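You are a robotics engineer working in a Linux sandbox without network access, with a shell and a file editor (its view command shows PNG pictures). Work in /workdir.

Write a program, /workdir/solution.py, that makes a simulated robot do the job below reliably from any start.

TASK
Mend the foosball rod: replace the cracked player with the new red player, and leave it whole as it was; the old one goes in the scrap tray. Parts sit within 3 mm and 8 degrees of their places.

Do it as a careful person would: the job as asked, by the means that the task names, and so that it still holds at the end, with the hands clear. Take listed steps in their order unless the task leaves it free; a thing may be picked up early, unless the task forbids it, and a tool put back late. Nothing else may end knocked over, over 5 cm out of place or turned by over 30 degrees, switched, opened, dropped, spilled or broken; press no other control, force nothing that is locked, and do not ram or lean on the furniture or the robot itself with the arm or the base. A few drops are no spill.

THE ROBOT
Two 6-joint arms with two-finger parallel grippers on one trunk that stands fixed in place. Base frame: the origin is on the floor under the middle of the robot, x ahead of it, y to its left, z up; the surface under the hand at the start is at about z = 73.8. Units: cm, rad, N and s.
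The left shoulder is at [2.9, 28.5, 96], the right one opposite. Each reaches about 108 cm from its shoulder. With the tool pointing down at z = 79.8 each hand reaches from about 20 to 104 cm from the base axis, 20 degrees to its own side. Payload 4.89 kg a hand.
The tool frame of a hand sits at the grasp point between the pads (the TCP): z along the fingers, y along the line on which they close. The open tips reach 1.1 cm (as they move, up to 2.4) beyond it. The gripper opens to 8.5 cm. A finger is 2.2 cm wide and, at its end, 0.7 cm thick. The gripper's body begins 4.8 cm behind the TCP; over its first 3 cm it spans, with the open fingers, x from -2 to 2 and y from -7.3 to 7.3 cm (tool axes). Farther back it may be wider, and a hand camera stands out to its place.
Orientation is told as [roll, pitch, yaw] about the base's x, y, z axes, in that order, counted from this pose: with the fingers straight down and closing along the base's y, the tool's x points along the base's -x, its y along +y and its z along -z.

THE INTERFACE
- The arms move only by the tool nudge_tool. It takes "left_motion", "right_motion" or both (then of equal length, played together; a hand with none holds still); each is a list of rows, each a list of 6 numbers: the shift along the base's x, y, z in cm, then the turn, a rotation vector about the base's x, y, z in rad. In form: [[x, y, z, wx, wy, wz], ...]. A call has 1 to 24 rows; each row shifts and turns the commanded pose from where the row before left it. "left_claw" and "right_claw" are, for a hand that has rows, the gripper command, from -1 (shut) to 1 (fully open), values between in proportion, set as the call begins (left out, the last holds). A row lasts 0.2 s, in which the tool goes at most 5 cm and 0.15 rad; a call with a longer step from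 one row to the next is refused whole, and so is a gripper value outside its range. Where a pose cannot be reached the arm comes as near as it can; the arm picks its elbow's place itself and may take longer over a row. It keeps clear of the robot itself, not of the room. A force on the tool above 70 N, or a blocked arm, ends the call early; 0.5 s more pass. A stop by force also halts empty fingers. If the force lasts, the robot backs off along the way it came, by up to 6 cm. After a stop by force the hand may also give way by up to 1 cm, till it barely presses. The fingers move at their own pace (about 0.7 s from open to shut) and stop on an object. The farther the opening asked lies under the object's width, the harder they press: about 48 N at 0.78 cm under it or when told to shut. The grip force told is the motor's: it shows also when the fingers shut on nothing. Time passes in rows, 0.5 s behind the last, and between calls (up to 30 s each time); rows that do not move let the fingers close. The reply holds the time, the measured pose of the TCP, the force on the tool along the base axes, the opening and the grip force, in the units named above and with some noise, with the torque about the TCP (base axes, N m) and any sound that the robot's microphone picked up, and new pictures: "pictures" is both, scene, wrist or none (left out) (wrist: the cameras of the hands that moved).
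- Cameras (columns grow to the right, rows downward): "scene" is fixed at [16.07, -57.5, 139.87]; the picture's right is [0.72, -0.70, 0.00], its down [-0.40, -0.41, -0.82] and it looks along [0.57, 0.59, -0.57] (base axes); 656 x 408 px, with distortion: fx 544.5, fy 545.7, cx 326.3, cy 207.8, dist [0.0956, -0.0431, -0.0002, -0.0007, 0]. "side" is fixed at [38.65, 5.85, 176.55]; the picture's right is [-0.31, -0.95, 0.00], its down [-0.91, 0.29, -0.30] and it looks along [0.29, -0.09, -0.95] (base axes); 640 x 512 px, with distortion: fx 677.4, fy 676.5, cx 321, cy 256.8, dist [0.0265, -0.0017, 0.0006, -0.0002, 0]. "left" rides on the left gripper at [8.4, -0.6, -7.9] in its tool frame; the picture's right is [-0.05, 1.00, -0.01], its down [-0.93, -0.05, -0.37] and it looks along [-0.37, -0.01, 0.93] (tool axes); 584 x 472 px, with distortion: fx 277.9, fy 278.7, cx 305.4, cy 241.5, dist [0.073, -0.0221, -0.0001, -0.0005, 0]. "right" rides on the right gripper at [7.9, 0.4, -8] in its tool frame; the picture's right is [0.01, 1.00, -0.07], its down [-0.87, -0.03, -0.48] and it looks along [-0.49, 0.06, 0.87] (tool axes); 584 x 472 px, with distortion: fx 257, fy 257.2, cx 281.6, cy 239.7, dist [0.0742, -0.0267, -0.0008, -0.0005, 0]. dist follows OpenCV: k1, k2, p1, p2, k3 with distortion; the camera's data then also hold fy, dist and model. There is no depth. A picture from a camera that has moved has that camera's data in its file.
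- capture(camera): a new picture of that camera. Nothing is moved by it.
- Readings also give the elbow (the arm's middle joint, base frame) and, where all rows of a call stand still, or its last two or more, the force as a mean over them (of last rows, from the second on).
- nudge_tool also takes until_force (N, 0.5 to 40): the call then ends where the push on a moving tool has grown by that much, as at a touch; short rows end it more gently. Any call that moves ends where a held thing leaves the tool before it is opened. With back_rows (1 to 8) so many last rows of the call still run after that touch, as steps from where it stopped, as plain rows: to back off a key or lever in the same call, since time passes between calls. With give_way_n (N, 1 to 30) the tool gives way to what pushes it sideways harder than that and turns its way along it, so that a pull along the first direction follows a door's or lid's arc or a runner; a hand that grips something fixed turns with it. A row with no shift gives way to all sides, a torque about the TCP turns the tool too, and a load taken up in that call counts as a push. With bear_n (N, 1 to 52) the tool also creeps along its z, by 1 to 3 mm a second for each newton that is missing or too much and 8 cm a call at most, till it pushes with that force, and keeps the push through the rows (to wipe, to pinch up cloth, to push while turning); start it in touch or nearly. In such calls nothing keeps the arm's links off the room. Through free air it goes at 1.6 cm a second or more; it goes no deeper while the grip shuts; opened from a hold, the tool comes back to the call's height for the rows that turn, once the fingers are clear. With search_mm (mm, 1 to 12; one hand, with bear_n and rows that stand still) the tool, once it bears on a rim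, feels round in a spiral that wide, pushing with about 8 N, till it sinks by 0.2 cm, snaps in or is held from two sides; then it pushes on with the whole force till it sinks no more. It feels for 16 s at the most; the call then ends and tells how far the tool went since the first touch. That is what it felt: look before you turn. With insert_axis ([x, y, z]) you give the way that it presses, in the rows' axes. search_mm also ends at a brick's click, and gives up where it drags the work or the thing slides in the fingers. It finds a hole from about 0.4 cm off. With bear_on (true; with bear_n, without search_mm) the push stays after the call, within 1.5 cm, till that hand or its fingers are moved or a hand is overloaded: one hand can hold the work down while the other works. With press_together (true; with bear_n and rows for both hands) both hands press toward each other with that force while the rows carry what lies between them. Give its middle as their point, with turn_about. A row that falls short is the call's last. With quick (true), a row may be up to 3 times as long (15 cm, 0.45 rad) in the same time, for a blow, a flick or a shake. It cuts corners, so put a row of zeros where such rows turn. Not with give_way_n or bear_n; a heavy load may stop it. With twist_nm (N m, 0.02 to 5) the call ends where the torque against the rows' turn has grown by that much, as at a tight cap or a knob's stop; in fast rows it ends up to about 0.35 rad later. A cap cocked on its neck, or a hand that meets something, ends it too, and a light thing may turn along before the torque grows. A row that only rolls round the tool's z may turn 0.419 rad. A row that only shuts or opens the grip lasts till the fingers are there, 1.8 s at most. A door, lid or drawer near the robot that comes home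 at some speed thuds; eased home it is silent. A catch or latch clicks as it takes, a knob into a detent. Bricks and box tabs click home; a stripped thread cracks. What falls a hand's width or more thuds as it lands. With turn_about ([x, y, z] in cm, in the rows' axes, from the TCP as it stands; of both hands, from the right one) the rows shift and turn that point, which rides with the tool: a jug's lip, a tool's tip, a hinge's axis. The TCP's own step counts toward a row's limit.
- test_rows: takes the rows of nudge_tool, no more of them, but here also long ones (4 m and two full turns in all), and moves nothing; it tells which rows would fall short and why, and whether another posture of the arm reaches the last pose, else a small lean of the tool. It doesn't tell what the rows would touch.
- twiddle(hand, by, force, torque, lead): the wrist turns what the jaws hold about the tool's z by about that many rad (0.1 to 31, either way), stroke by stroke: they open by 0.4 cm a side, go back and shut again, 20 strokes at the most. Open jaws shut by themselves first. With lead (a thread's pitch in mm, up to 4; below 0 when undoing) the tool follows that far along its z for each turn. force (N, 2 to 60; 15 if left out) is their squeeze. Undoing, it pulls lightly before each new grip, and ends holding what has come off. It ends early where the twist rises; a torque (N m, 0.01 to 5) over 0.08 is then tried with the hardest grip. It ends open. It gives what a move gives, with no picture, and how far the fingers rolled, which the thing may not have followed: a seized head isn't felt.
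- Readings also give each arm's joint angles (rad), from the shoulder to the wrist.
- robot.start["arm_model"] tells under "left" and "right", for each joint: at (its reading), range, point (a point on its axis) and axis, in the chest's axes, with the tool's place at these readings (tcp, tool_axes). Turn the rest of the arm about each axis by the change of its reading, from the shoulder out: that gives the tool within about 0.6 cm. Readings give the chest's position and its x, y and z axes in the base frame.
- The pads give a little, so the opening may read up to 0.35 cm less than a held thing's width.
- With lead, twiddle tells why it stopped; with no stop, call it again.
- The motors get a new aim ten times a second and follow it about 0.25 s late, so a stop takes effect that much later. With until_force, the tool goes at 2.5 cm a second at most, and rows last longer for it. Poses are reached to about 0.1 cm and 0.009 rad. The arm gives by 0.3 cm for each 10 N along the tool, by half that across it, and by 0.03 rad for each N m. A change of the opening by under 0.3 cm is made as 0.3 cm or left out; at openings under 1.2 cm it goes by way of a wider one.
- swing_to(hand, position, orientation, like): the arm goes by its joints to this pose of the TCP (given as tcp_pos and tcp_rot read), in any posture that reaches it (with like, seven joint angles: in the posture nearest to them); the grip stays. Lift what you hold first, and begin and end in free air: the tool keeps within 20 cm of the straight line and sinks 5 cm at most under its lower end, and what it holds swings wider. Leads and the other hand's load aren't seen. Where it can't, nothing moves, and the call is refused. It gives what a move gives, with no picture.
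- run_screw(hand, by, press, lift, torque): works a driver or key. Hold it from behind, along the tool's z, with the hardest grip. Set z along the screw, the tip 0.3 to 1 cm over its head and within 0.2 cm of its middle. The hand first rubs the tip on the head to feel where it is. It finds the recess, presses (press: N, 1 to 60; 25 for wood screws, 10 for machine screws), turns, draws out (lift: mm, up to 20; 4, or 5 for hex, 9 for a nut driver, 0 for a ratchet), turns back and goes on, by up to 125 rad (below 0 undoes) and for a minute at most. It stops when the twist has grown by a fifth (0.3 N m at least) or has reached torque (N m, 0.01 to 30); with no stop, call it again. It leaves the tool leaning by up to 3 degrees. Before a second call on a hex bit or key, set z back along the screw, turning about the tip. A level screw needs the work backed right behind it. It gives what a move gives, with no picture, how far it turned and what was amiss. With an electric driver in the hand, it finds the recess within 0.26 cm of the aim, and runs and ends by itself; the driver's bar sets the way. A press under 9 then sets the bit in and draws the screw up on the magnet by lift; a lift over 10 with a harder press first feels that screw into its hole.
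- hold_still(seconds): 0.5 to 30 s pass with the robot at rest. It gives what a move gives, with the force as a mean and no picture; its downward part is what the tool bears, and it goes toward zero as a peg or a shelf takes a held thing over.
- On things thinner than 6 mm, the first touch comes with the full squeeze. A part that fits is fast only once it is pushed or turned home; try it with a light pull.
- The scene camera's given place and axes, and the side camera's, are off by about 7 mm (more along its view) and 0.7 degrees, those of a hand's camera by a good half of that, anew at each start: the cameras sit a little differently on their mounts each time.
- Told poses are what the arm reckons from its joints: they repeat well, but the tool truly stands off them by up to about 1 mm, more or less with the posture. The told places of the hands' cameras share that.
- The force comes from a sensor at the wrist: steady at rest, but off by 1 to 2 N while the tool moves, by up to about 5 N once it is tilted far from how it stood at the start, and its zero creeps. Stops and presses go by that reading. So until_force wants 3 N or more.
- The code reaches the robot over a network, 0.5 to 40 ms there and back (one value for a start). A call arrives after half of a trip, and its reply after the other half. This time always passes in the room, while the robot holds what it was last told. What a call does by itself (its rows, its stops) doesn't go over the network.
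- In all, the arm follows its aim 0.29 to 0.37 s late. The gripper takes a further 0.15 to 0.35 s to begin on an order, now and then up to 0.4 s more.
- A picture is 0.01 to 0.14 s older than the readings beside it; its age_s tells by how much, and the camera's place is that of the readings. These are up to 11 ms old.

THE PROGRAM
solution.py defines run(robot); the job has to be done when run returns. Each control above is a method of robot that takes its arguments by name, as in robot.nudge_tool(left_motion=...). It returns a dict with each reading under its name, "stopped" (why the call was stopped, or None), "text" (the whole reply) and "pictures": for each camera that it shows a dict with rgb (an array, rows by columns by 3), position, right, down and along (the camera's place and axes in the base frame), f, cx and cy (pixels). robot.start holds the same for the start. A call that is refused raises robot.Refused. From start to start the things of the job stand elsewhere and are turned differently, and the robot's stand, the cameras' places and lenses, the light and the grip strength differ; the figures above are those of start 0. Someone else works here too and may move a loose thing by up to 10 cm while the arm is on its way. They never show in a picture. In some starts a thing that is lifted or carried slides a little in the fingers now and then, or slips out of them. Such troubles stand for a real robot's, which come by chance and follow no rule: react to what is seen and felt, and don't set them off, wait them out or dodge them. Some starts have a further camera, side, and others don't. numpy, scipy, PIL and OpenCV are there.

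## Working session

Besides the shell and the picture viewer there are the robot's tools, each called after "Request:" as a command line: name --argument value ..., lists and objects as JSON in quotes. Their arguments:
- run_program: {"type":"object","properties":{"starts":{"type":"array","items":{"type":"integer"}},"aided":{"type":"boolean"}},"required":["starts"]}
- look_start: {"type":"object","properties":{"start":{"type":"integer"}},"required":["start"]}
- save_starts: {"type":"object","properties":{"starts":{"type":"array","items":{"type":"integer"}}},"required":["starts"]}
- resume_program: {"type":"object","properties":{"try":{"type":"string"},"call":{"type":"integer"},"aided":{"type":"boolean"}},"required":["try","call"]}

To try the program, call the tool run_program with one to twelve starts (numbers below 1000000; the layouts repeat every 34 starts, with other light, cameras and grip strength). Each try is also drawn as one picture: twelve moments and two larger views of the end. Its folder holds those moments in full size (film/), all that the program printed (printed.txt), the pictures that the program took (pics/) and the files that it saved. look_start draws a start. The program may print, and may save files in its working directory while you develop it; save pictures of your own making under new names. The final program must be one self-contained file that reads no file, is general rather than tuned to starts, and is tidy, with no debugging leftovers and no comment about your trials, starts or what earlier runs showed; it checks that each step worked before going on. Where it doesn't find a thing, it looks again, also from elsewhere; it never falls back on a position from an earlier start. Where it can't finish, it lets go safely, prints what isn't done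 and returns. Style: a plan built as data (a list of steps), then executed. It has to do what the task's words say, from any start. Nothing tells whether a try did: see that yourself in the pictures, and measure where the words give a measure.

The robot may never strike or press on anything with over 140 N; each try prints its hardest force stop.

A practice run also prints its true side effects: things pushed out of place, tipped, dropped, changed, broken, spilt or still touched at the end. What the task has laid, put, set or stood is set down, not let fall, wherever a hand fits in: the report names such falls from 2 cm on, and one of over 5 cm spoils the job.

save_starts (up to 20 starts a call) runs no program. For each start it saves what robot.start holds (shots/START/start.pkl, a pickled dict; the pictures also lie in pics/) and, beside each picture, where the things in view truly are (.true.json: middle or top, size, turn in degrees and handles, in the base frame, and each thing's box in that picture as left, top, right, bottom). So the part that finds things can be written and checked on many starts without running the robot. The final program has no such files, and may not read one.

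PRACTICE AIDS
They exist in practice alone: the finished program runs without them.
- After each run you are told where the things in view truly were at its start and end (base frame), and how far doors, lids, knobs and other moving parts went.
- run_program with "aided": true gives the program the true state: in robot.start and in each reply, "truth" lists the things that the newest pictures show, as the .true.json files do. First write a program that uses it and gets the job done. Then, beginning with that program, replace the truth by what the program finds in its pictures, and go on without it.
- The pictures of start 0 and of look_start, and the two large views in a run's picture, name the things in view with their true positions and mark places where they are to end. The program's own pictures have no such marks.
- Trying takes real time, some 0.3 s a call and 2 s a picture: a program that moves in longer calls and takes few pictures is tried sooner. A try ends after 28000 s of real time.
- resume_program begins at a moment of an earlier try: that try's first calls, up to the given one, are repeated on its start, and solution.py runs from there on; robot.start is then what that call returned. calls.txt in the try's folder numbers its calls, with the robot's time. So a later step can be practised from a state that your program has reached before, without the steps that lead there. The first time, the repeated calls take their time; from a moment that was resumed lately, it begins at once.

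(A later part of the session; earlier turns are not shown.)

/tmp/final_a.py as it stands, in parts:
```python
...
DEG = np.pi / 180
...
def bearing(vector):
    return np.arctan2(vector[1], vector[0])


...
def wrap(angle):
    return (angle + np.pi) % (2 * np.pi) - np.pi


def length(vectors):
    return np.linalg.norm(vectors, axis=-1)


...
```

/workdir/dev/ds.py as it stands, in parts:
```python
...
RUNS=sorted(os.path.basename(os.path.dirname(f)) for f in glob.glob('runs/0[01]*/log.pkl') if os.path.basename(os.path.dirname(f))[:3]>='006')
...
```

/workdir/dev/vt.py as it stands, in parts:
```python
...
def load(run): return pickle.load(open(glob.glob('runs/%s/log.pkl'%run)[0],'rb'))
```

```bash
cd /workdir && export OMP_NUM_THREADS=1 && cat > dev/t4.py <<'E'
from ev import *
for run in RUNS:
    if run[:3] not in sys.argv[1:]: continue
    txt=open('runs/%s/printed.txt'%run).read()
    if 'bumper slipped' in txt or 'spacer slipped' in txt or 'FAULT' in txt or 'SCATTER' in txt: continue
    L=load(run)
    if not L or not L[-1]['truth']: continue
    out=[]
    for name,tn in (('bumper','rubber bumper'),('spacer','white spacer')):
        seq=[]
        for p in L:
            if p['tray'] is None or not p['truth']: continue
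            S=p['stand']; T=[t for t in p['truth'] if t['name']==tn and 'centre' in t and not(length(np.array(t['centre'][:2])-S[:2,3])<1 and t['centre'][2]-S[2,3]<10)]
            if T:
                y=round(wrap(T[0]['yaw']*DEG-bearing(S[:3,0]))/DEG); w=p['who'].split('<')[0][:6]+('R' if p['parts'][name][0] else 'b')
                if not seq or abs(seq[-1][1]-y)>=1 or seq[-1][0][-1]!=w[-1]: seq.append((w,y))
        out.append(name[0]+':'+' '.join('%s%+d'%(w[-1],y) for w,y in seq))
    print(run[:3],run[9:],' | '.join(out))
E
python3 dev/t4.py 008 009 010 011 012 013 014 015 016 | tail -40
```

```text
008 0 b:R+0 b+2 b-75 b-74 b-73 b-72 b-73 | s:R+0 b+0 R+0
008 12 b:R+0 b-1 b-30 | s:R+0 b+0 b-29
008 13 b:R+1 b+3 b-18 b-17 b-16 b-15 | s:R+1 b+0 b-30 b+0 R-1
008 17 b:R+0 b+3 b+64 b+7 R+6 | s:R+0 b+0 R+0 R-1
008 22 b:R+0 b+0 b-1 b-2 | s:R+0 b+0 R+0
008 29 b:R+0 b+0 b-121 b-122 b-123 b-124 | s:R+0 b+0 R+0
008 3 b:R+0 b+6 b-54 b-53 b-52 b-51 b-60 b-59 | s:R+0 b+0 b-1 R-1
008 31 b:R+1 | s:R+1
008 7 b:R+0 b+3 b-40 b-41 b+19 R+15 b+15 b+144 | s:R+0 b+1 b+4 b+3 R+11 R+9
009 22 b:R+0 | s:R+0
011 35 b:R+0 b-92 R-2 | s:R+0 b+0 R-9
011 36 b:R+1 b-83 R+9 | s:R+1 b-59 R+1
011 38 b:R+0 b+102 R+14 | s:R+0 b+68 R+9 R+10
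011 40 b:R+0 b-87 R+2 | s:R+0 b+0 R+0
011 43 b:R+0 b+64 R+9 | s:R+0 R+1 b-59 R+2 R+1
011 44 b:R+0 b-88 R+2 | s:R+0 b-12 R-10
```

```bash
cd /workdir && python3 - <<'E'
import glob,cv2,numpy as np
F=[f for f in sorted(glob.glob('runs/021_start337/pics/*.png')) if not f.split('/')[-1].startswith('000')]
print(len(F),[f.split('/')[-1][:3] for f in F])
ims=[]
for f in F[8:12]+F[-12:-4]:
    im=cv2.imread(f); c=im[130:350,180:400]; ims.append(np.clip(255*(c/255.)**.6,0,255).astype(np.uint8))
cv2.imwrite('v/a.png',np.vstack([np.hstack(ims[:6]),np.hstack(ims[6:12])]))
E
```

```text
28 ['004', '007', '010', '012', '015', '017', '020', '022', '041', '056', '070', '086', '104', '106', '109', '125', '127', '144', '147', '161', '164', '182', '184', '199', '201', '203', '206', '208']
```

View /workdir/v/a.png

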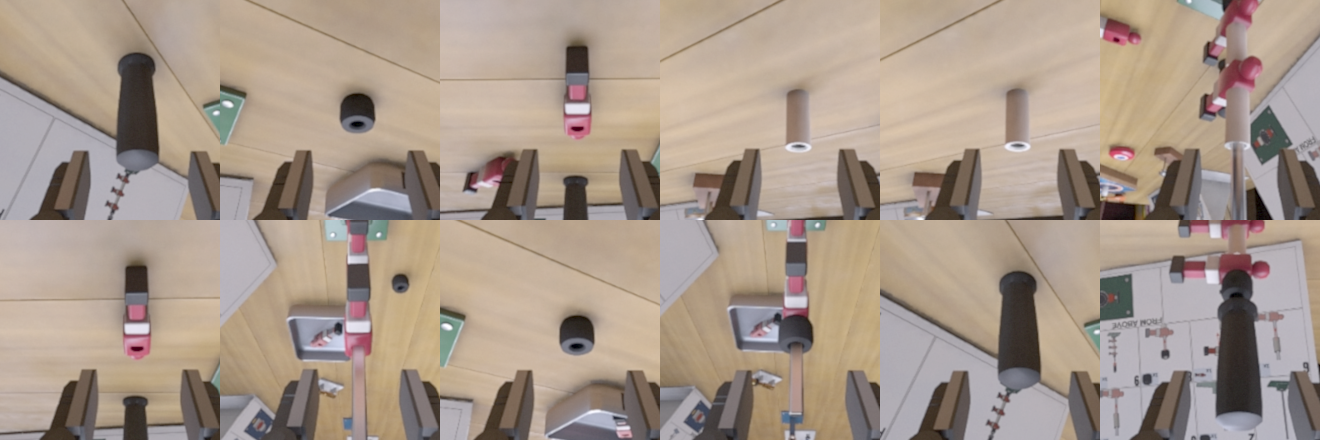

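Request:
run_program --starts '[410,413,416,419,422,425,428,431,434,437,440]' --aided false

```text
start 410: the program ran to its end; ended at 564 s after 252 calls; force stops 0; side effects: none; picture: runs/022_start410/film.png
truly, at the start (base frame, cm): rubber bumper middle [76.0, -8.8, 79.1], turned -94.0 degrees; red player middle [75.9, -10.1, 81.0], turned -94.0 degrees; white spacer middle [76.0, -8.8, 83.8], turned -94.0 degrees; red player middle [75.2, -27.9, 75.8], turned 113.0 degrees; white spacer middle [76.0, -8.8, 89.4], turned -94.0 degrees; red player middle [75.9, -10.1, 92.2], turned -94.0 degrees; rubber bumper middle [76.0, -8.8, 94.1], turned -94.0 degrees; black rod grip middle [76.0, -8.8, 100.0], turned -94.0 degrees; cracked player middle [75.9, -10.1, 86.6], turned -94.0 degrees; scrap tray top [80.9, 17.9, 75.2], turned -96.0 degrees
truly, at the end (base frame, cm): rubber bumper middle [76.0, -8.8, 79.1], turned -97.0 degrees; red player middle [76.0, -10.1, 81.0], turned -93.0 degrees; white spacer middle [76.1, -8.8, 83.8], turned -94.0 degrees; red player middle [76.0, -10.0, 86.6], turned -94.0 degrees; white spacer middle [76.0, -8.7, 89.4], turned -95.0 degrees; red player middle [75.9, -10.1, 92.1], turned -93.0 degrees; rubber bumper middle [76.0, -8.8, 94.1], turned -94.0 degrees; black rod grip middle [76.0, -8.8, 100.0], turned -95.0 degrees; cracked player middle [80.6, 17.8, 76.2], turned -170.0 degrees; scrap tray top [80.9, 17.9, 75.2], turned -96.0 degrees; skirt spring middle [52.7, -64.0, 75.3], turned -68.0 degrees
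done: find the stand
done: measure the stand
done: find the scrap tray
done: find the new player
done: take off the grip
done: take off the bumper
done: take off the top player
done: take off the spacer
done: scrap the cracked player
done: put on the new player
done: put back the spacer
setback: the top player slipped out of the fingers
setback: the top player slipped out of the fingers
done: put back the top player
done: put back the bumper
done: put back the grip
setback: a player stood askew
done: see that the players stand square
done: take the hands away

start 413: the program ran to its end; ended at 492 s after 218 calls; force stops 0; side effects: none; picture: runs/022_start413/film.png
truly, at the start (base frame, cm): rubber bumper middle [68.7, -33.5, 78.1], turned -94.0 degrees; red player middle [68.6, -34.8, 80.0], turned -94.0 degrees; white spacer middle [68.7, -33.5, 82.8], turned -94.0 degrees; red player middle [56.2, -47.1, 74.8], turned 24.0 degrees; white spacer middle [68.7, -33.5, 88.4], turned -94.0 degrees; red player middle [68.6, -34.8, 91.2], turned -94.0 degrees; rubber bumper middle [68.7, -33.5, 93.1], turned -94.0 degrees; black rod grip middle [68.7, -33.5, 99.0], turned -94.0 degrees; cracked player middle [68.6, -34.8, 85.6], turned -94.0 degrees; scrap tray top [73.7, -7.9, 74.2], turned -81.0 degrees; yellow bumper skirt middle [52.4, -73.9, 74.7], turned -48.0 degrees; scrap tray middle [73.7, -7.9, 75.2], turned -81.0 degrees; red bumper cap middle [63.9, -77.1, 74.8], turned -147.0 degrees; valve plunger middle [83.6, 14.0, 76.3], turned -142.0 degrees
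truly, at the end (base frame, cm): rubber bumper middle [68.7, -33.5, 78.1], turned -94.0 degrees; red player middle [68.6, -34.8, 80.0], turned -94.0 degrees; white spacer middle [68.7, -33.5, 82.8], turned -94.0 degrees; red player middle [68.6, -34.8, 85.6], turned -94.0 degrees; white spacer middle [68.7, -33.5, 88.4], turned -84.0 degrees; red player middle [68.6, -34.8, 91.2], turned -93.0 degrees; rubber bumper middle [68.7, -33.5, 93.1], turned -89.0 degrees; black rod grip middle [68.7, -33.5, 99.0], turned 115.0 degrees; cracked player middle [73.1, -7.4, 75.2], turned -124.0 degrees; scrap tray top [73.7, -7.9, 74.2], turned -81.0 degrees
done: find the stand
done: measure the stand
done: find the scrap tray
done: find the new player
setback: the grip slipped out of the fingers
done: take off the grip
done: take off the bumper
done: take off the top player
done: take off the spacer
done: scrap the cracked player
done: put on the new player
done: put back the spacer
done: put back the top player
done: put back the bumper
done: put back the grip
setback: a player stood askew
done: see that the players stand square
done: take the hands away

start 416: the program ran to its end; ended at 446 s after 180 calls; force stops 0; side effects: none; picture: runs/022_start416/film.png
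truly, at the start (base frame, cm): rubber bumper middle [68.7, 19.6, 78.0], turned -95.0 degrees; red player middle [68.6, 18.3, 79.9], turned -95.0 degrees; white spacer middle [68.7, 19.6, 82.7], turned -95.0 degrees; red player middle [60.9, 5.0, 74.7], turned 170.0 degrees; white spacer middle [68.7, 19.5, 88.3], turned -95.0 degrees; red player middle [68.6, 18.3, 91.1], turned -95.0 degrees; rubber bumper middle [68.7, 19.5, 93.0], turned -95.0 degrees; black rod grip middle [68.7, 19.6, 98.9], turned -95.0 degrees; cracked player middle [68.6, 18.3, 85.5], turned -95.0 degrees; scrap tray top [74.2, 42.4, 74.1], turned -97.0 degrees
truly, at the end (base frame, cm): rubber bumper middle [68.7, 19.6, 78.0], turned -95.0 degrees; red player middle [68.6, 18.3, 79.9], turned -95.0 degrees; white spacer middle [68.7, 19.6, 82.7], turned -95.0 degrees; red player middle [68.6, 18.3, 85.5], turned -95.0 degrees; white spacer middle [68.8, 19.6, 88.3], turned -84.0 degrees; red player middle [68.6, 18.3, 91.1], turned -95.0 degrees; rubber bumper middle [68.7, 19.6, 93.0], turned -87.0 degrees; black rod grip middle [68.7, 19.6, 98.9], turned -28.0 degrees; cracked player middle [73.5, 43.4, 75.1], turned -140.0 degrees; scrap tray top [74.2, 42.4, 74.1], turned -97.0 degrees; pinball playfield piece middle [58.7, -55.0, 77.2], turned -106.0 degrees
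done: find the stand
done: measure the stand
done: find the scrap tray
done: find the new player
setback: the grip slipped out of the fingers
done: take off the grip
done: take off the bumper
done: take off the top player
done: take off the spacer
done: scrap the cracked player
done: put on the new player
done: put back the spacer
done: put back the top player
done: put back the bumper
done: put back the grip
done: see that the players stand square
done: take the hands away

start 419: the program ran to its end; ended at 462 s after 188 calls; force stops 0; side effects: none; picture: runs/022_start419/film.png
truly, at the start (base frame, cm): rubber bumper middle [82.2, -20.9, 78.9], turned -83.0 degrees; red player middle [82.4, -22.2, 80.8], turned -83.0 degrees; white spacer middle [82.2, -20.9, 83.6], turned -83.0 degrees; red player middle [77.7, -32.7, 75.6], turned -74.0 degrees; white spacer middle [82.2, -21.0, 89.2], turned -83.0 degrees; red player middle [82.4, -22.2, 91.9], turned -83.0 degrees; rubber bumper middle [82.2, -21.0, 93.9], turned -83.0 degrees; black rod grip middle [82.2, -20.9, 99.8], turned -83.0 degrees; cracked player middle [82.4, -22.2, 86.4], turned -83.0 degrees; scrap tray top [81.1, 3.8, 75.0], turned -93.0 degrees
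truly, at the end (base frame, cm): rubber bumper middle [82.2, -20.9, 78.9], turned -83.0 degrees; red player middle [82.4, -22.2, 80.8], turned -83.0 degrees; white spacer middle [82.2, -20.9, 83.6], turned -83.0 degrees; red player middle [82.4, -22.2, 86.4], turned -82.0 degrees; white spacer middle [82.3, -20.9, 89.2], turned -76.0 degrees; red player middle [82.5, -22.2, 91.9], turned -81.0 degrees; rubber bumper middle [82.3, -20.9, 93.9], turned -81.0 degrees; black rod grip middle [82.2, -20.9, 99.8], turned -83.0 degrees; cracked player middle [80.7, 3.4, 76.0], turned -113.0 degrees; scrap tray top [81.1, 3.8, 75.0], turned -93.0 degrees
done: find the stand
done: measure the stand
done: find the scrap tray
done: find the new player
done: take off the grip
done: take off the bumper
done: take off the top player
done: take off the spacer
done: scrap the cracked player
setback: the new player is not where it was
done: put on the new player
done: put back the spacer
done: put back the top player
done: put back the bumper
done: put back the grip
done: see that the players stand square
done: take the hands away

start 422: the program ran to its end; ended at 395 s after 174 calls; force stops 0; side effects: none; picture: runs/022_start422/film.png
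truly, at the start (base frame, cm): rubber bumper middle [73.4, -20.6, 79.0], turned -80.0 degrees; red player middle [73.6, -21.9, 80.9], turned -80.0 degrees; white spacer middle [73.4, -20.7, 83.7], turned -80.0 degrees; red player middle [84.8, -17.2, 75.7], turned 124.0 degrees; white spacer middle [73.4, -20.7, 89.3], turned -80.0 degrees; red player middle [73.6, -21.9, 92.0], turned -80.0 degrees; rubber bumper middle [73.4, -20.7, 93.9], turned -80.0 degrees; black rod grip middle [73.4, -20.6, 99.9], turned -80.0 degrees; cracked player middle [73.6, -21.9, 86.5], turned -80.0 degrees; scrap tray top [71.3, 7.3, 75.1], turned -86.0 degrees; valve plunger middle [67.2, 31.3, 77.1], turned -71.0 degrees; scrap tray middle [71.3, 7.3, 76.1], turned -86.0 degrees; plunger rest middle [66.9, 32.2, 75.8], turned -71.0 degrees
truly, at the end (base frame, cm): rubber bumper middle [73.4, -20.6, 79.0], turned -80.0 degrees; red player middle [73.6, -21.9, 80.9], turned -80.0 degrees; white spacer middle [73.4, -20.6, 83.7], turned -80.0 degrees; red player middle [73.6, -21.9, 86.5], turned -80.0 degrees; white spacer middle [73.4, -20.6, 89.3], turned -80.0 degrees; red player middle [73.6, -21.9, 92.0], turned -81.0 degrees; rubber bumper middle [73.4, -20.6, 94.0], turned -80.0 degrees; black rod grip middle [73.4, -20.6, 99.9], turned -80.0 degrees; cracked player middle [71.4, 7.2, 76.1], turned -110.0 degrees; scrap tray top [71.3, 7.3, 75.1], turned -86.0 degrees
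done: find the stand
done: measure the stand
done: find the scrap tray
done: find the new player
done: take off the grip
done: take off the bumper
done: take off the top player
done: take off the spacer
done: scrap the cracked player
done: put on the new player
done: put back the spacer
done: put back the top player
done: put back the bumper
done: put back the grip
done: see that the players stand square
done: take the hands away

start 425: the program ran to its end; ended at 380 s after 164 calls; force stops 0; side effects: none; picture: runs/022_start425/film.png
truly, at the start (base frame, cm): rubber bumper middle [70.7, 12.6, 78.6], turned -88.0 degrees; red player middle [70.8, 11.4, 80.5], turned -88.0 degrees; white spacer middle [70.7, 12.6, 83.3], turned -88.0 degrees; red player middle [60.4, 2.9, 75.3], turned 169.0 degrees; white spacer middle [70.7, 12.6, 88.9], turned -88.0 degrees; red player middle [70.8, 11.3, 91.6], turned -88.0 degrees; rubber bumper middle [70.7, 12.6, 93.6], turned -88.0 degrees; black rod grip middle [70.7, 12.6, 99.5], turned -88.0 degrees; cracked player middle [70.8, 11.3, 86.1], turned -88.0 degrees; scrap tray top [73.6, 35.9, 74.7], turned -102.0 degrees; yellow bumper skirt middle [60.1, -34.3, 75.2], turned -141.0 degrees; red bumper cap middle [71.9, -31.6, 75.3], turned -107.0 degrees; foosball leaflet middle [91.6, -5.7, 87.6], turned -78.0 degrees
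truly, at the end (base frame, cm): rubber bumper middle [70.7, 12.6, 78.6], turned -88.0 degrees; red player middle [70.8, 11.4, 80.5], turned -88.0 degrees; white spacer middle [70.7, 12.6, 83.3], turned -88.0 degrees; red player middle [70.8, 11.4, 86.1], turned -88.0 degrees; white spacer middle [70.7, 12.7, 88.9], turned -76.0 degrees; red player middle [70.7, 11.4, 91.6], turned -88.0 degrees; rubber bumper middle [70.7, 12.7, 93.6], turned -85.0 degrees; black rod grip middle [70.7, 12.6, 99.5], turned -88.0 degrees; cracked player middle [73.5, 36.5, 75.7], turned -147.0 degrees; scrap tray top [73.6, 35.9, 74.7], turned -102.0 degrees
done: find the stand
done: measure the stand
done: find the scrap tray
done: find the new player
done: take off the grip
done: take off the bumper
done: take off the top player
done: take off the spacer
done: scrap the cracked player
done: put on the new player
done: put back the spacer
done: put back the top player
done: put back the bumper
done: put back the grip
done: see that the players stand square
done: take the hands away

start 428: the program ran to its end; ended at 388 s after 173 calls; force stops 0; side effects: none; picture: runs/022_start428/film.png
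truly, at the start (base frame, cm): rubber bumper middle [69.2, -37.9, 78.1], turned -99.0 degrees; red player middle [69.0, -39.1, 79.9], turned -99.0 degrees; white spacer middle [69.2, -37.9, 82.7], turned -99.0 degrees; red player middle [63.8, -55.2, 74.8], turned -1.0 degrees; white spacer middle [69.2, -37.9, 88.3], turned -99.0 degrees; red player middle [69.0, -39.2, 91.1], turned -99.0 degrees; rubber bumper middle [69.2, -37.9, 93.0], turned -99.0 degrees; black rod grip middle [69.2, -37.9, 98.9], turned -99.0 degrees; cracked player middle [69.0, -39.2, 85.5], turned -99.0 degrees; scrap tray top [77.3, -11.8, 74.2], turned -117.0 degrees; foosball leaflet middle [86.6, -49.2, 87.0], turned -117.0 degrees; red bumper cap middle [58.1, -77.9, 74.8], turned -131.0 degrees
truly, at the end (base frame, cm): rubber bumper middle [69.2, -37.9, 78.1], turned -99.0 degrees; red player middle [69.0, -39.1, 79.9], turned -99.0 degrees; white spacer middle [69.2, -37.9, 82.7], turned -99.0 degrees; red player middle [69.0, -39.1, 85.5], turned -99.0 degrees; white spacer middle [69.2, -37.9, 88.3], turned -88.0 degrees; red player middle [69.0, -39.1, 91.1], turned -99.0 degrees; rubber bumper middle [69.2, -37.9, 93.0], turned -96.0 degrees; black rod grip middle [69.2, -37.9, 98.9], turned -99.0 degrees; cracked player middle [77.6, -10.9, 75.2], turned -159.0 degrees; scrap tray top [77.3, -11.8, 74.2], turned -117.0 degrees
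done: find the stand
done: measure the stand
done: find the scrap tray
done: find the new player
done: take off the grip
done: take off the bumper
done: take off the top player
done: take off the spacer
done: scrap the cracked player
done: put on the new player
done: put back the spacer
done: put back the top player
done: put back the bumper
done: put back the grip
done: see that the players stand square
done: take the hands away

start 431: the program ran to its end; ended at 478 s after 196 calls; force stops 0; side effects: none; picture: runs/022_start431/film.png
truly, at the start (base frame, cm): rubber bumper middle [69.4, -29.3, 77.9], turned -84.0 degrees; red player middle [69.5, -30.5, 79.8], turned -84.0 degrees; white spacer middle [69.4, -29.3, 82.6], turned -84.0 degrees; red player middle [60.7, -35.5, 74.6], turned -113.0 degrees; white spacer middle [69.4, -29.3, 88.2], turned -84.0 degrees; red player middle [69.5, -30.6, 90.9], turned -84.0 degrees; rubber bumper middle [69.4, -29.3, 92.9], turned -84.0 degrees; black rod grip middle [69.4, -29.3, 98.8], turned -84.0 degrees; cracked player middle [69.5, -30.6, 85.4], turned -84.0 degrees; scrap tray top [71.7, -1.4, 74.0], turned -103.0 degrees
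truly, at the end (base frame, cm): rubber bumper middle [69.4, -29.3, 77.9], turned -84.0 degrees; red player middle [69.5, -30.5, 79.8], turned -84.0 degrees; white spacer middle [69.4, -29.3, 82.6], turned -84.0 degrees; red player middle [69.5, -30.5, 85.4], turned -84.0 degrees; white spacer middle [69.4, -29.2, 88.2], turned 60.0 degrees; red player middle [69.5, -30.5, 90.9], turned -84.0 degrees; rubber bumper middle [69.3, -29.3, 92.9], turned -74.0 degrees; black rod grip middle [69.4, -29.3, 98.8], turned -91.0 degrees; cracked player middle [71.3, -1.9, 75.0], turned -129.0 degrees; scrap tray top [71.7, -1.4, 74.0], turned -103.0 degrees; ball lever middle [59.6, 61.7, 77.8], turned -84.0 degrees
done: find the stand
done: measure the stand
done: find the scrap tray
done: find the new player
done: take off the grip
setback: the bumper slipped out of the fingers
done: take off the bumper
done: take off the top player
setback: the spacer slipped out of the fingers
done: take off the spacer
done: scrap the cracked player
done: put on the new player
done: put back the spacer
done: put back the top player
done: put back the bumper
done: put back the grip
done: see that the players stand square
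done: take the hands away

start 434: the program ran to its end; ended at 404 s after 174 calls; force stops 0; side effects: none; picture: runs/022_start434/film.png
truly, at the start (base frame, cm): rubber bumper middle [67.1, -18.2, 77.8], turned -86.0 degrees; red player middle [67.2, -19.5, 79.7], turned -86.0 degrees; white spacer middle [67.1, -18.2, 82.5], turned -86.0 degrees; red player middle [73.8, -14.5, 74.5], turned 65.0 degrees; white spacer middle [67.1, -18.2, 88.0], turned -86.0 degrees; red player middle [67.2, -19.5, 90.8], turned -86.0 degrees; rubber bumper middle [67.1, -18.2, 92.7], turned -86.0 degrees; black rod grip middle [67.1, -18.2, 98.6], turned -86.0 degrees; cracked player middle [67.2, -19.5, 85.2], turned -86.0 degrees; scrap tray top [57.2, -15.5, 73.9], turned -78.0 degrees
truly, at the end (base frame, cm): rubber bumper middle [67.1, -18.2, 77.8], turned -86.0 degrees; red player middle [67.2, -19.5, 79.7], turned -86.0 degrees; white spacer middle [67.1, -18.2, 82.5], turned -86.0 degrees; red player middle [67.2, -19.5, 85.2], turned -86.0 degrees; white spacer middle [67.1, -18.2, 88.0], turned -90.0 degrees; red player middle [67.2, -19.5, 90.8], turned -86.0 degrees; rubber bumper middle [67.2, -18.2, 92.7], turned -69.0 degrees; black rod grip middle [67.1, -18.2, 98.6], turned -87.0 degrees; cracked player middle [57.3, -15.6, 74.9], turned -161.0 degrees; scrap tray top [57.2, -15.5, 73.9], turned -78.0 degrees
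done: find the stand
done: measure the stand
done: find the scrap tray
done: find the new player
done: take off the grip
done: take off the bumper
done: take off the top player
done: take off the spacer
done: scrap the cracked player
done: put on the new player
done: put back the spacer
done: put back the top player
done: put back the bumper
done: put back the grip
done: see that the players stand square
done: take the hands away

start 437: the program ran to its end; ended at 507 s after 232 calls; force stops 0; side effects: none; picture: runs/022_start437/film.png
truly, at the start (base frame, cm): rubber bumper middle [64.4, -17.4, 78.9], turned -92.0 degrees; red player middle [64.4, -18.7, 80.8], turned -92.0 degrees; white spacer middle [64.4, -17.4, 83.6], turned -92.0 degrees; red player middle [66.3, -32.7, 75.6], turned -25.0 degrees; white spacer middle [64.4, -17.5, 89.1], turned -92.0 degrees; red player middle [64.4, -18.7, 91.9], turned -92.0 degrees; rubber bumper middle [64.4, -17.5, 93.8], turned -92.0 degrees; black rod grip middle [64.4, -17.4, 99.7], turned -92.0 degrees; cracked player middle [64.4, -18.7, 86.3], turned -92.0 degrees; scrap tray top [67.5, 6.9, 75.0], turned -78.0 degrees
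truly, at the end (base frame, cm): rubber bumper middle [64.5, -17.4, 78.9], turned -92.0 degrees; red player middle [64.4, -18.7, 80.8], turned -92.0 degrees; white spacer middle [64.5, -17.4, 83.6], turned -92.0 degrees; red player middle [64.4, -18.7, 86.3], turned -91.0 degrees; white spacer middle [64.5, -17.4, 89.1], turned -99.0 degrees; red player middle [64.4, -18.7, 91.9], turned -91.0 degrees; rubber bumper middle [64.4, -17.4, 93.8], turned -98.0 degrees; black rod grip middle [64.4, -17.4, 99.7], turned -24.0 degrees; cracked player middle [67.2, 6.7, 76.0], turned -167.0 degrees; scrap tray top [67.5, 6.9, 75.0], turned -78.0 degrees; yellow bumper skirt middle [47.2, -61.6, 75.4], turned -132.0 degrees; skirt spring middle [50.3, -71.7, 75.0], turned -132.0 degrees
done: find the stand
done: measure the stand
done: find the scrap tray
done: find the new player
done: take off the grip
done: take off the bumper
setback: the top player slipped out of the fingers
done: take off the top player
done: take off the spacer
done: scrap the cracked player
setback: the new player is not where it was
done: put on the new player
done: put back the spacer
done: put back the top player
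done: put back the bumper
setback: the grip slipped out of the fingers
done: put back the grip
setback: a player stood askew
done: see that the players stand square
done: take the hands away

start 440: the program ran to its end; ended at 381 s after 172 calls; force stops 0; side effects: none; picture: runs/022_start440/film.png
truly, at the start (base frame, cm): rubber bumper middle [79.0, -13.2, 77.8], turned -90.0 degrees; red player middle [79.0, -14.4, 79.7], turned -90.0 degrees; white spacer middle [79.0, -13.2, 82.5], turned -90.0 degrees; red player middle [78.7, -33.2, 74.5], turned -139.0 degrees; white spacer middle [79.0, -13.2, 88.1], turned -90.0 degrees; red player middle [79.0, -14.5, 90.9], turned -90.0 degrees; rubber bumper middle [79.0, -13.2, 92.8], turned -90.0 degrees; black rod grip middle [79.0, -13.2, 98.7], turned -90.0 degrees; cracked player middle [79.0, -14.5, 85.3], turned -90.0 degrees; scrap tray top [81.0, 12.9, 73.9], turned -102.0 degrees
truly, at the end (base frame, cm): rubber bumper middle [79.0, -13.2, 77.8], turned -89.0 degrees; red player middle [79.0, -14.4, 79.7], turned -89.0 degrees; white spacer middle [79.0, -13.2, 82.5], turned -89.0 degrees; red player middle [79.0, -14.4, 85.3], turned -89.0 degrees; white spacer middle [79.0, -13.1, 88.1], turned -89.0 degrees; red player middle [79.0, -14.4, 90.8], turned -88.0 degrees; rubber bumper middle [79.0, -13.2, 92.8], turned -85.0 degrees; black rod grip middle [79.0, -13.2, 98.7], turned -90.0 degrees; cracked player middle [80.8, 13.5, 74.9], turned -150.0 degrees; scrap tray top [81.0, 12.9, 73.9], turned -102.0 degrees
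done: find the stand
done: measure the stand
done: find the scrap tray
done: find the new player
done: take off the grip
done: take off the bumper
done: take off the top player
done: take off the spacer
done: scrap the cracked player
done: put on the new player
done: put back the spacer
done: put back the top player
done: put back the bumper
done: put back the grip
done: see that the players stand square
done: take the hands away
```

```bash
cd /workdir && cmp solution.py runs/022_start440/solution.py && cmp solution.py runs/020_start204/solution.py && echo "same file in all 34 tries"; ls -d runs/02[012]_* | wc -l; grep -l "done: take the hands away" runs/02[012]_*/printed.txt | wc -l; grep -h setback runs/02[012]_*/printed.txt | sed 's/the .* slipped.*/slipped/' | sort | uniq -c; echo "tries with a slip: $(grep -l slipped runs/02[012]_*/printed.txt | wc -l)"; grep -n -E "open\(|pickle|truth|practice|print\(" solution.py
```

```text
same file in all 34 tries
34
34
      3 setback: a player stood askew
     19 setback: slipped
      7 setback: the new player is not where it was
tries with a slip: 13
1618:                print("setback:", setback)
1662:            print(f"could not {label}: {reason}")
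1663:            print("not done:", "; ".join(left[0] for left in PLAN[number:]))
1665:        print("done:", label)
```

View /workdir/runs/022_start410/film.png

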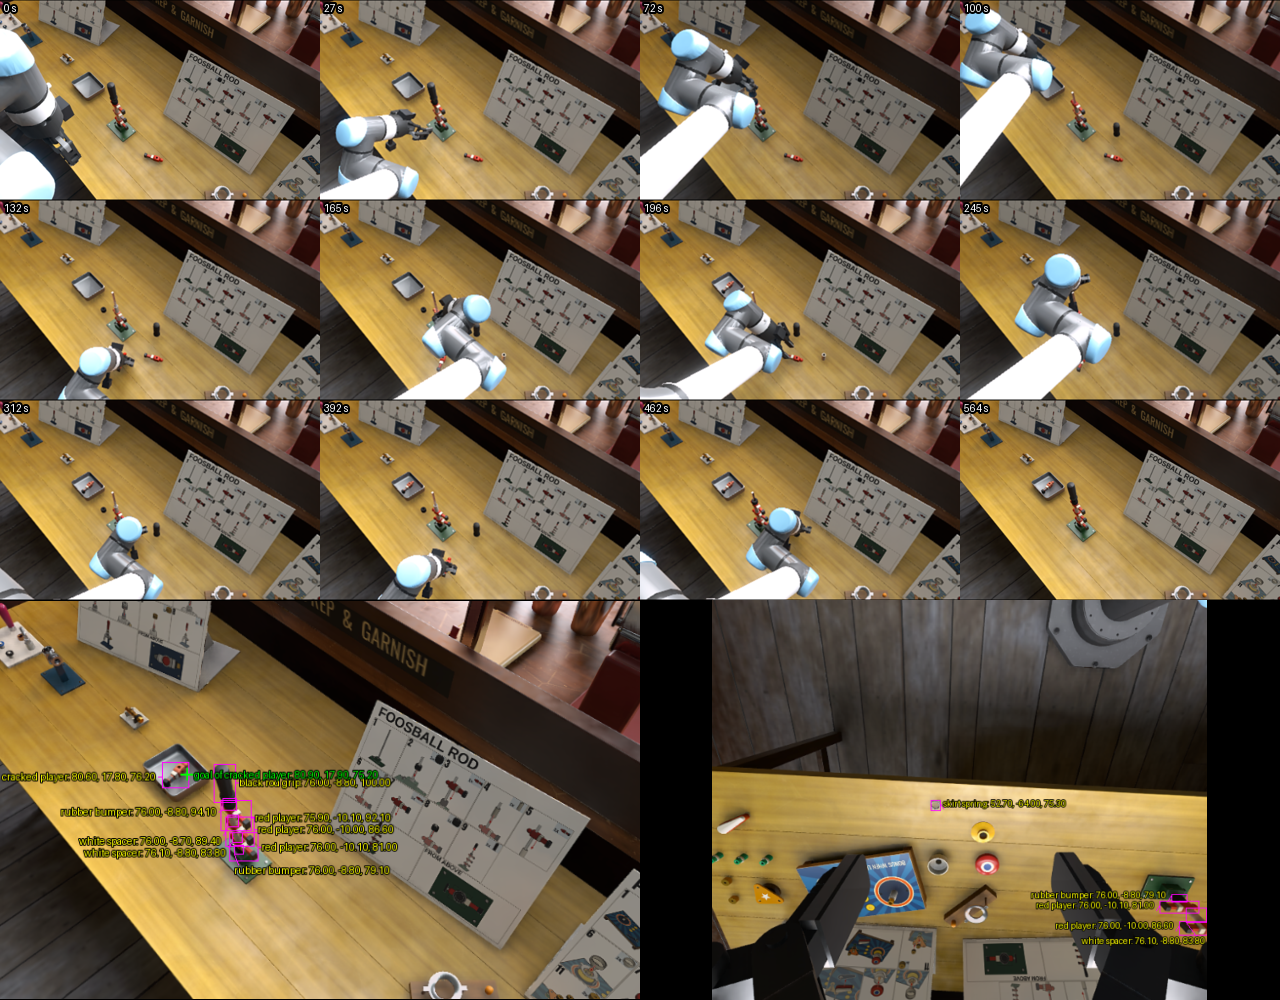

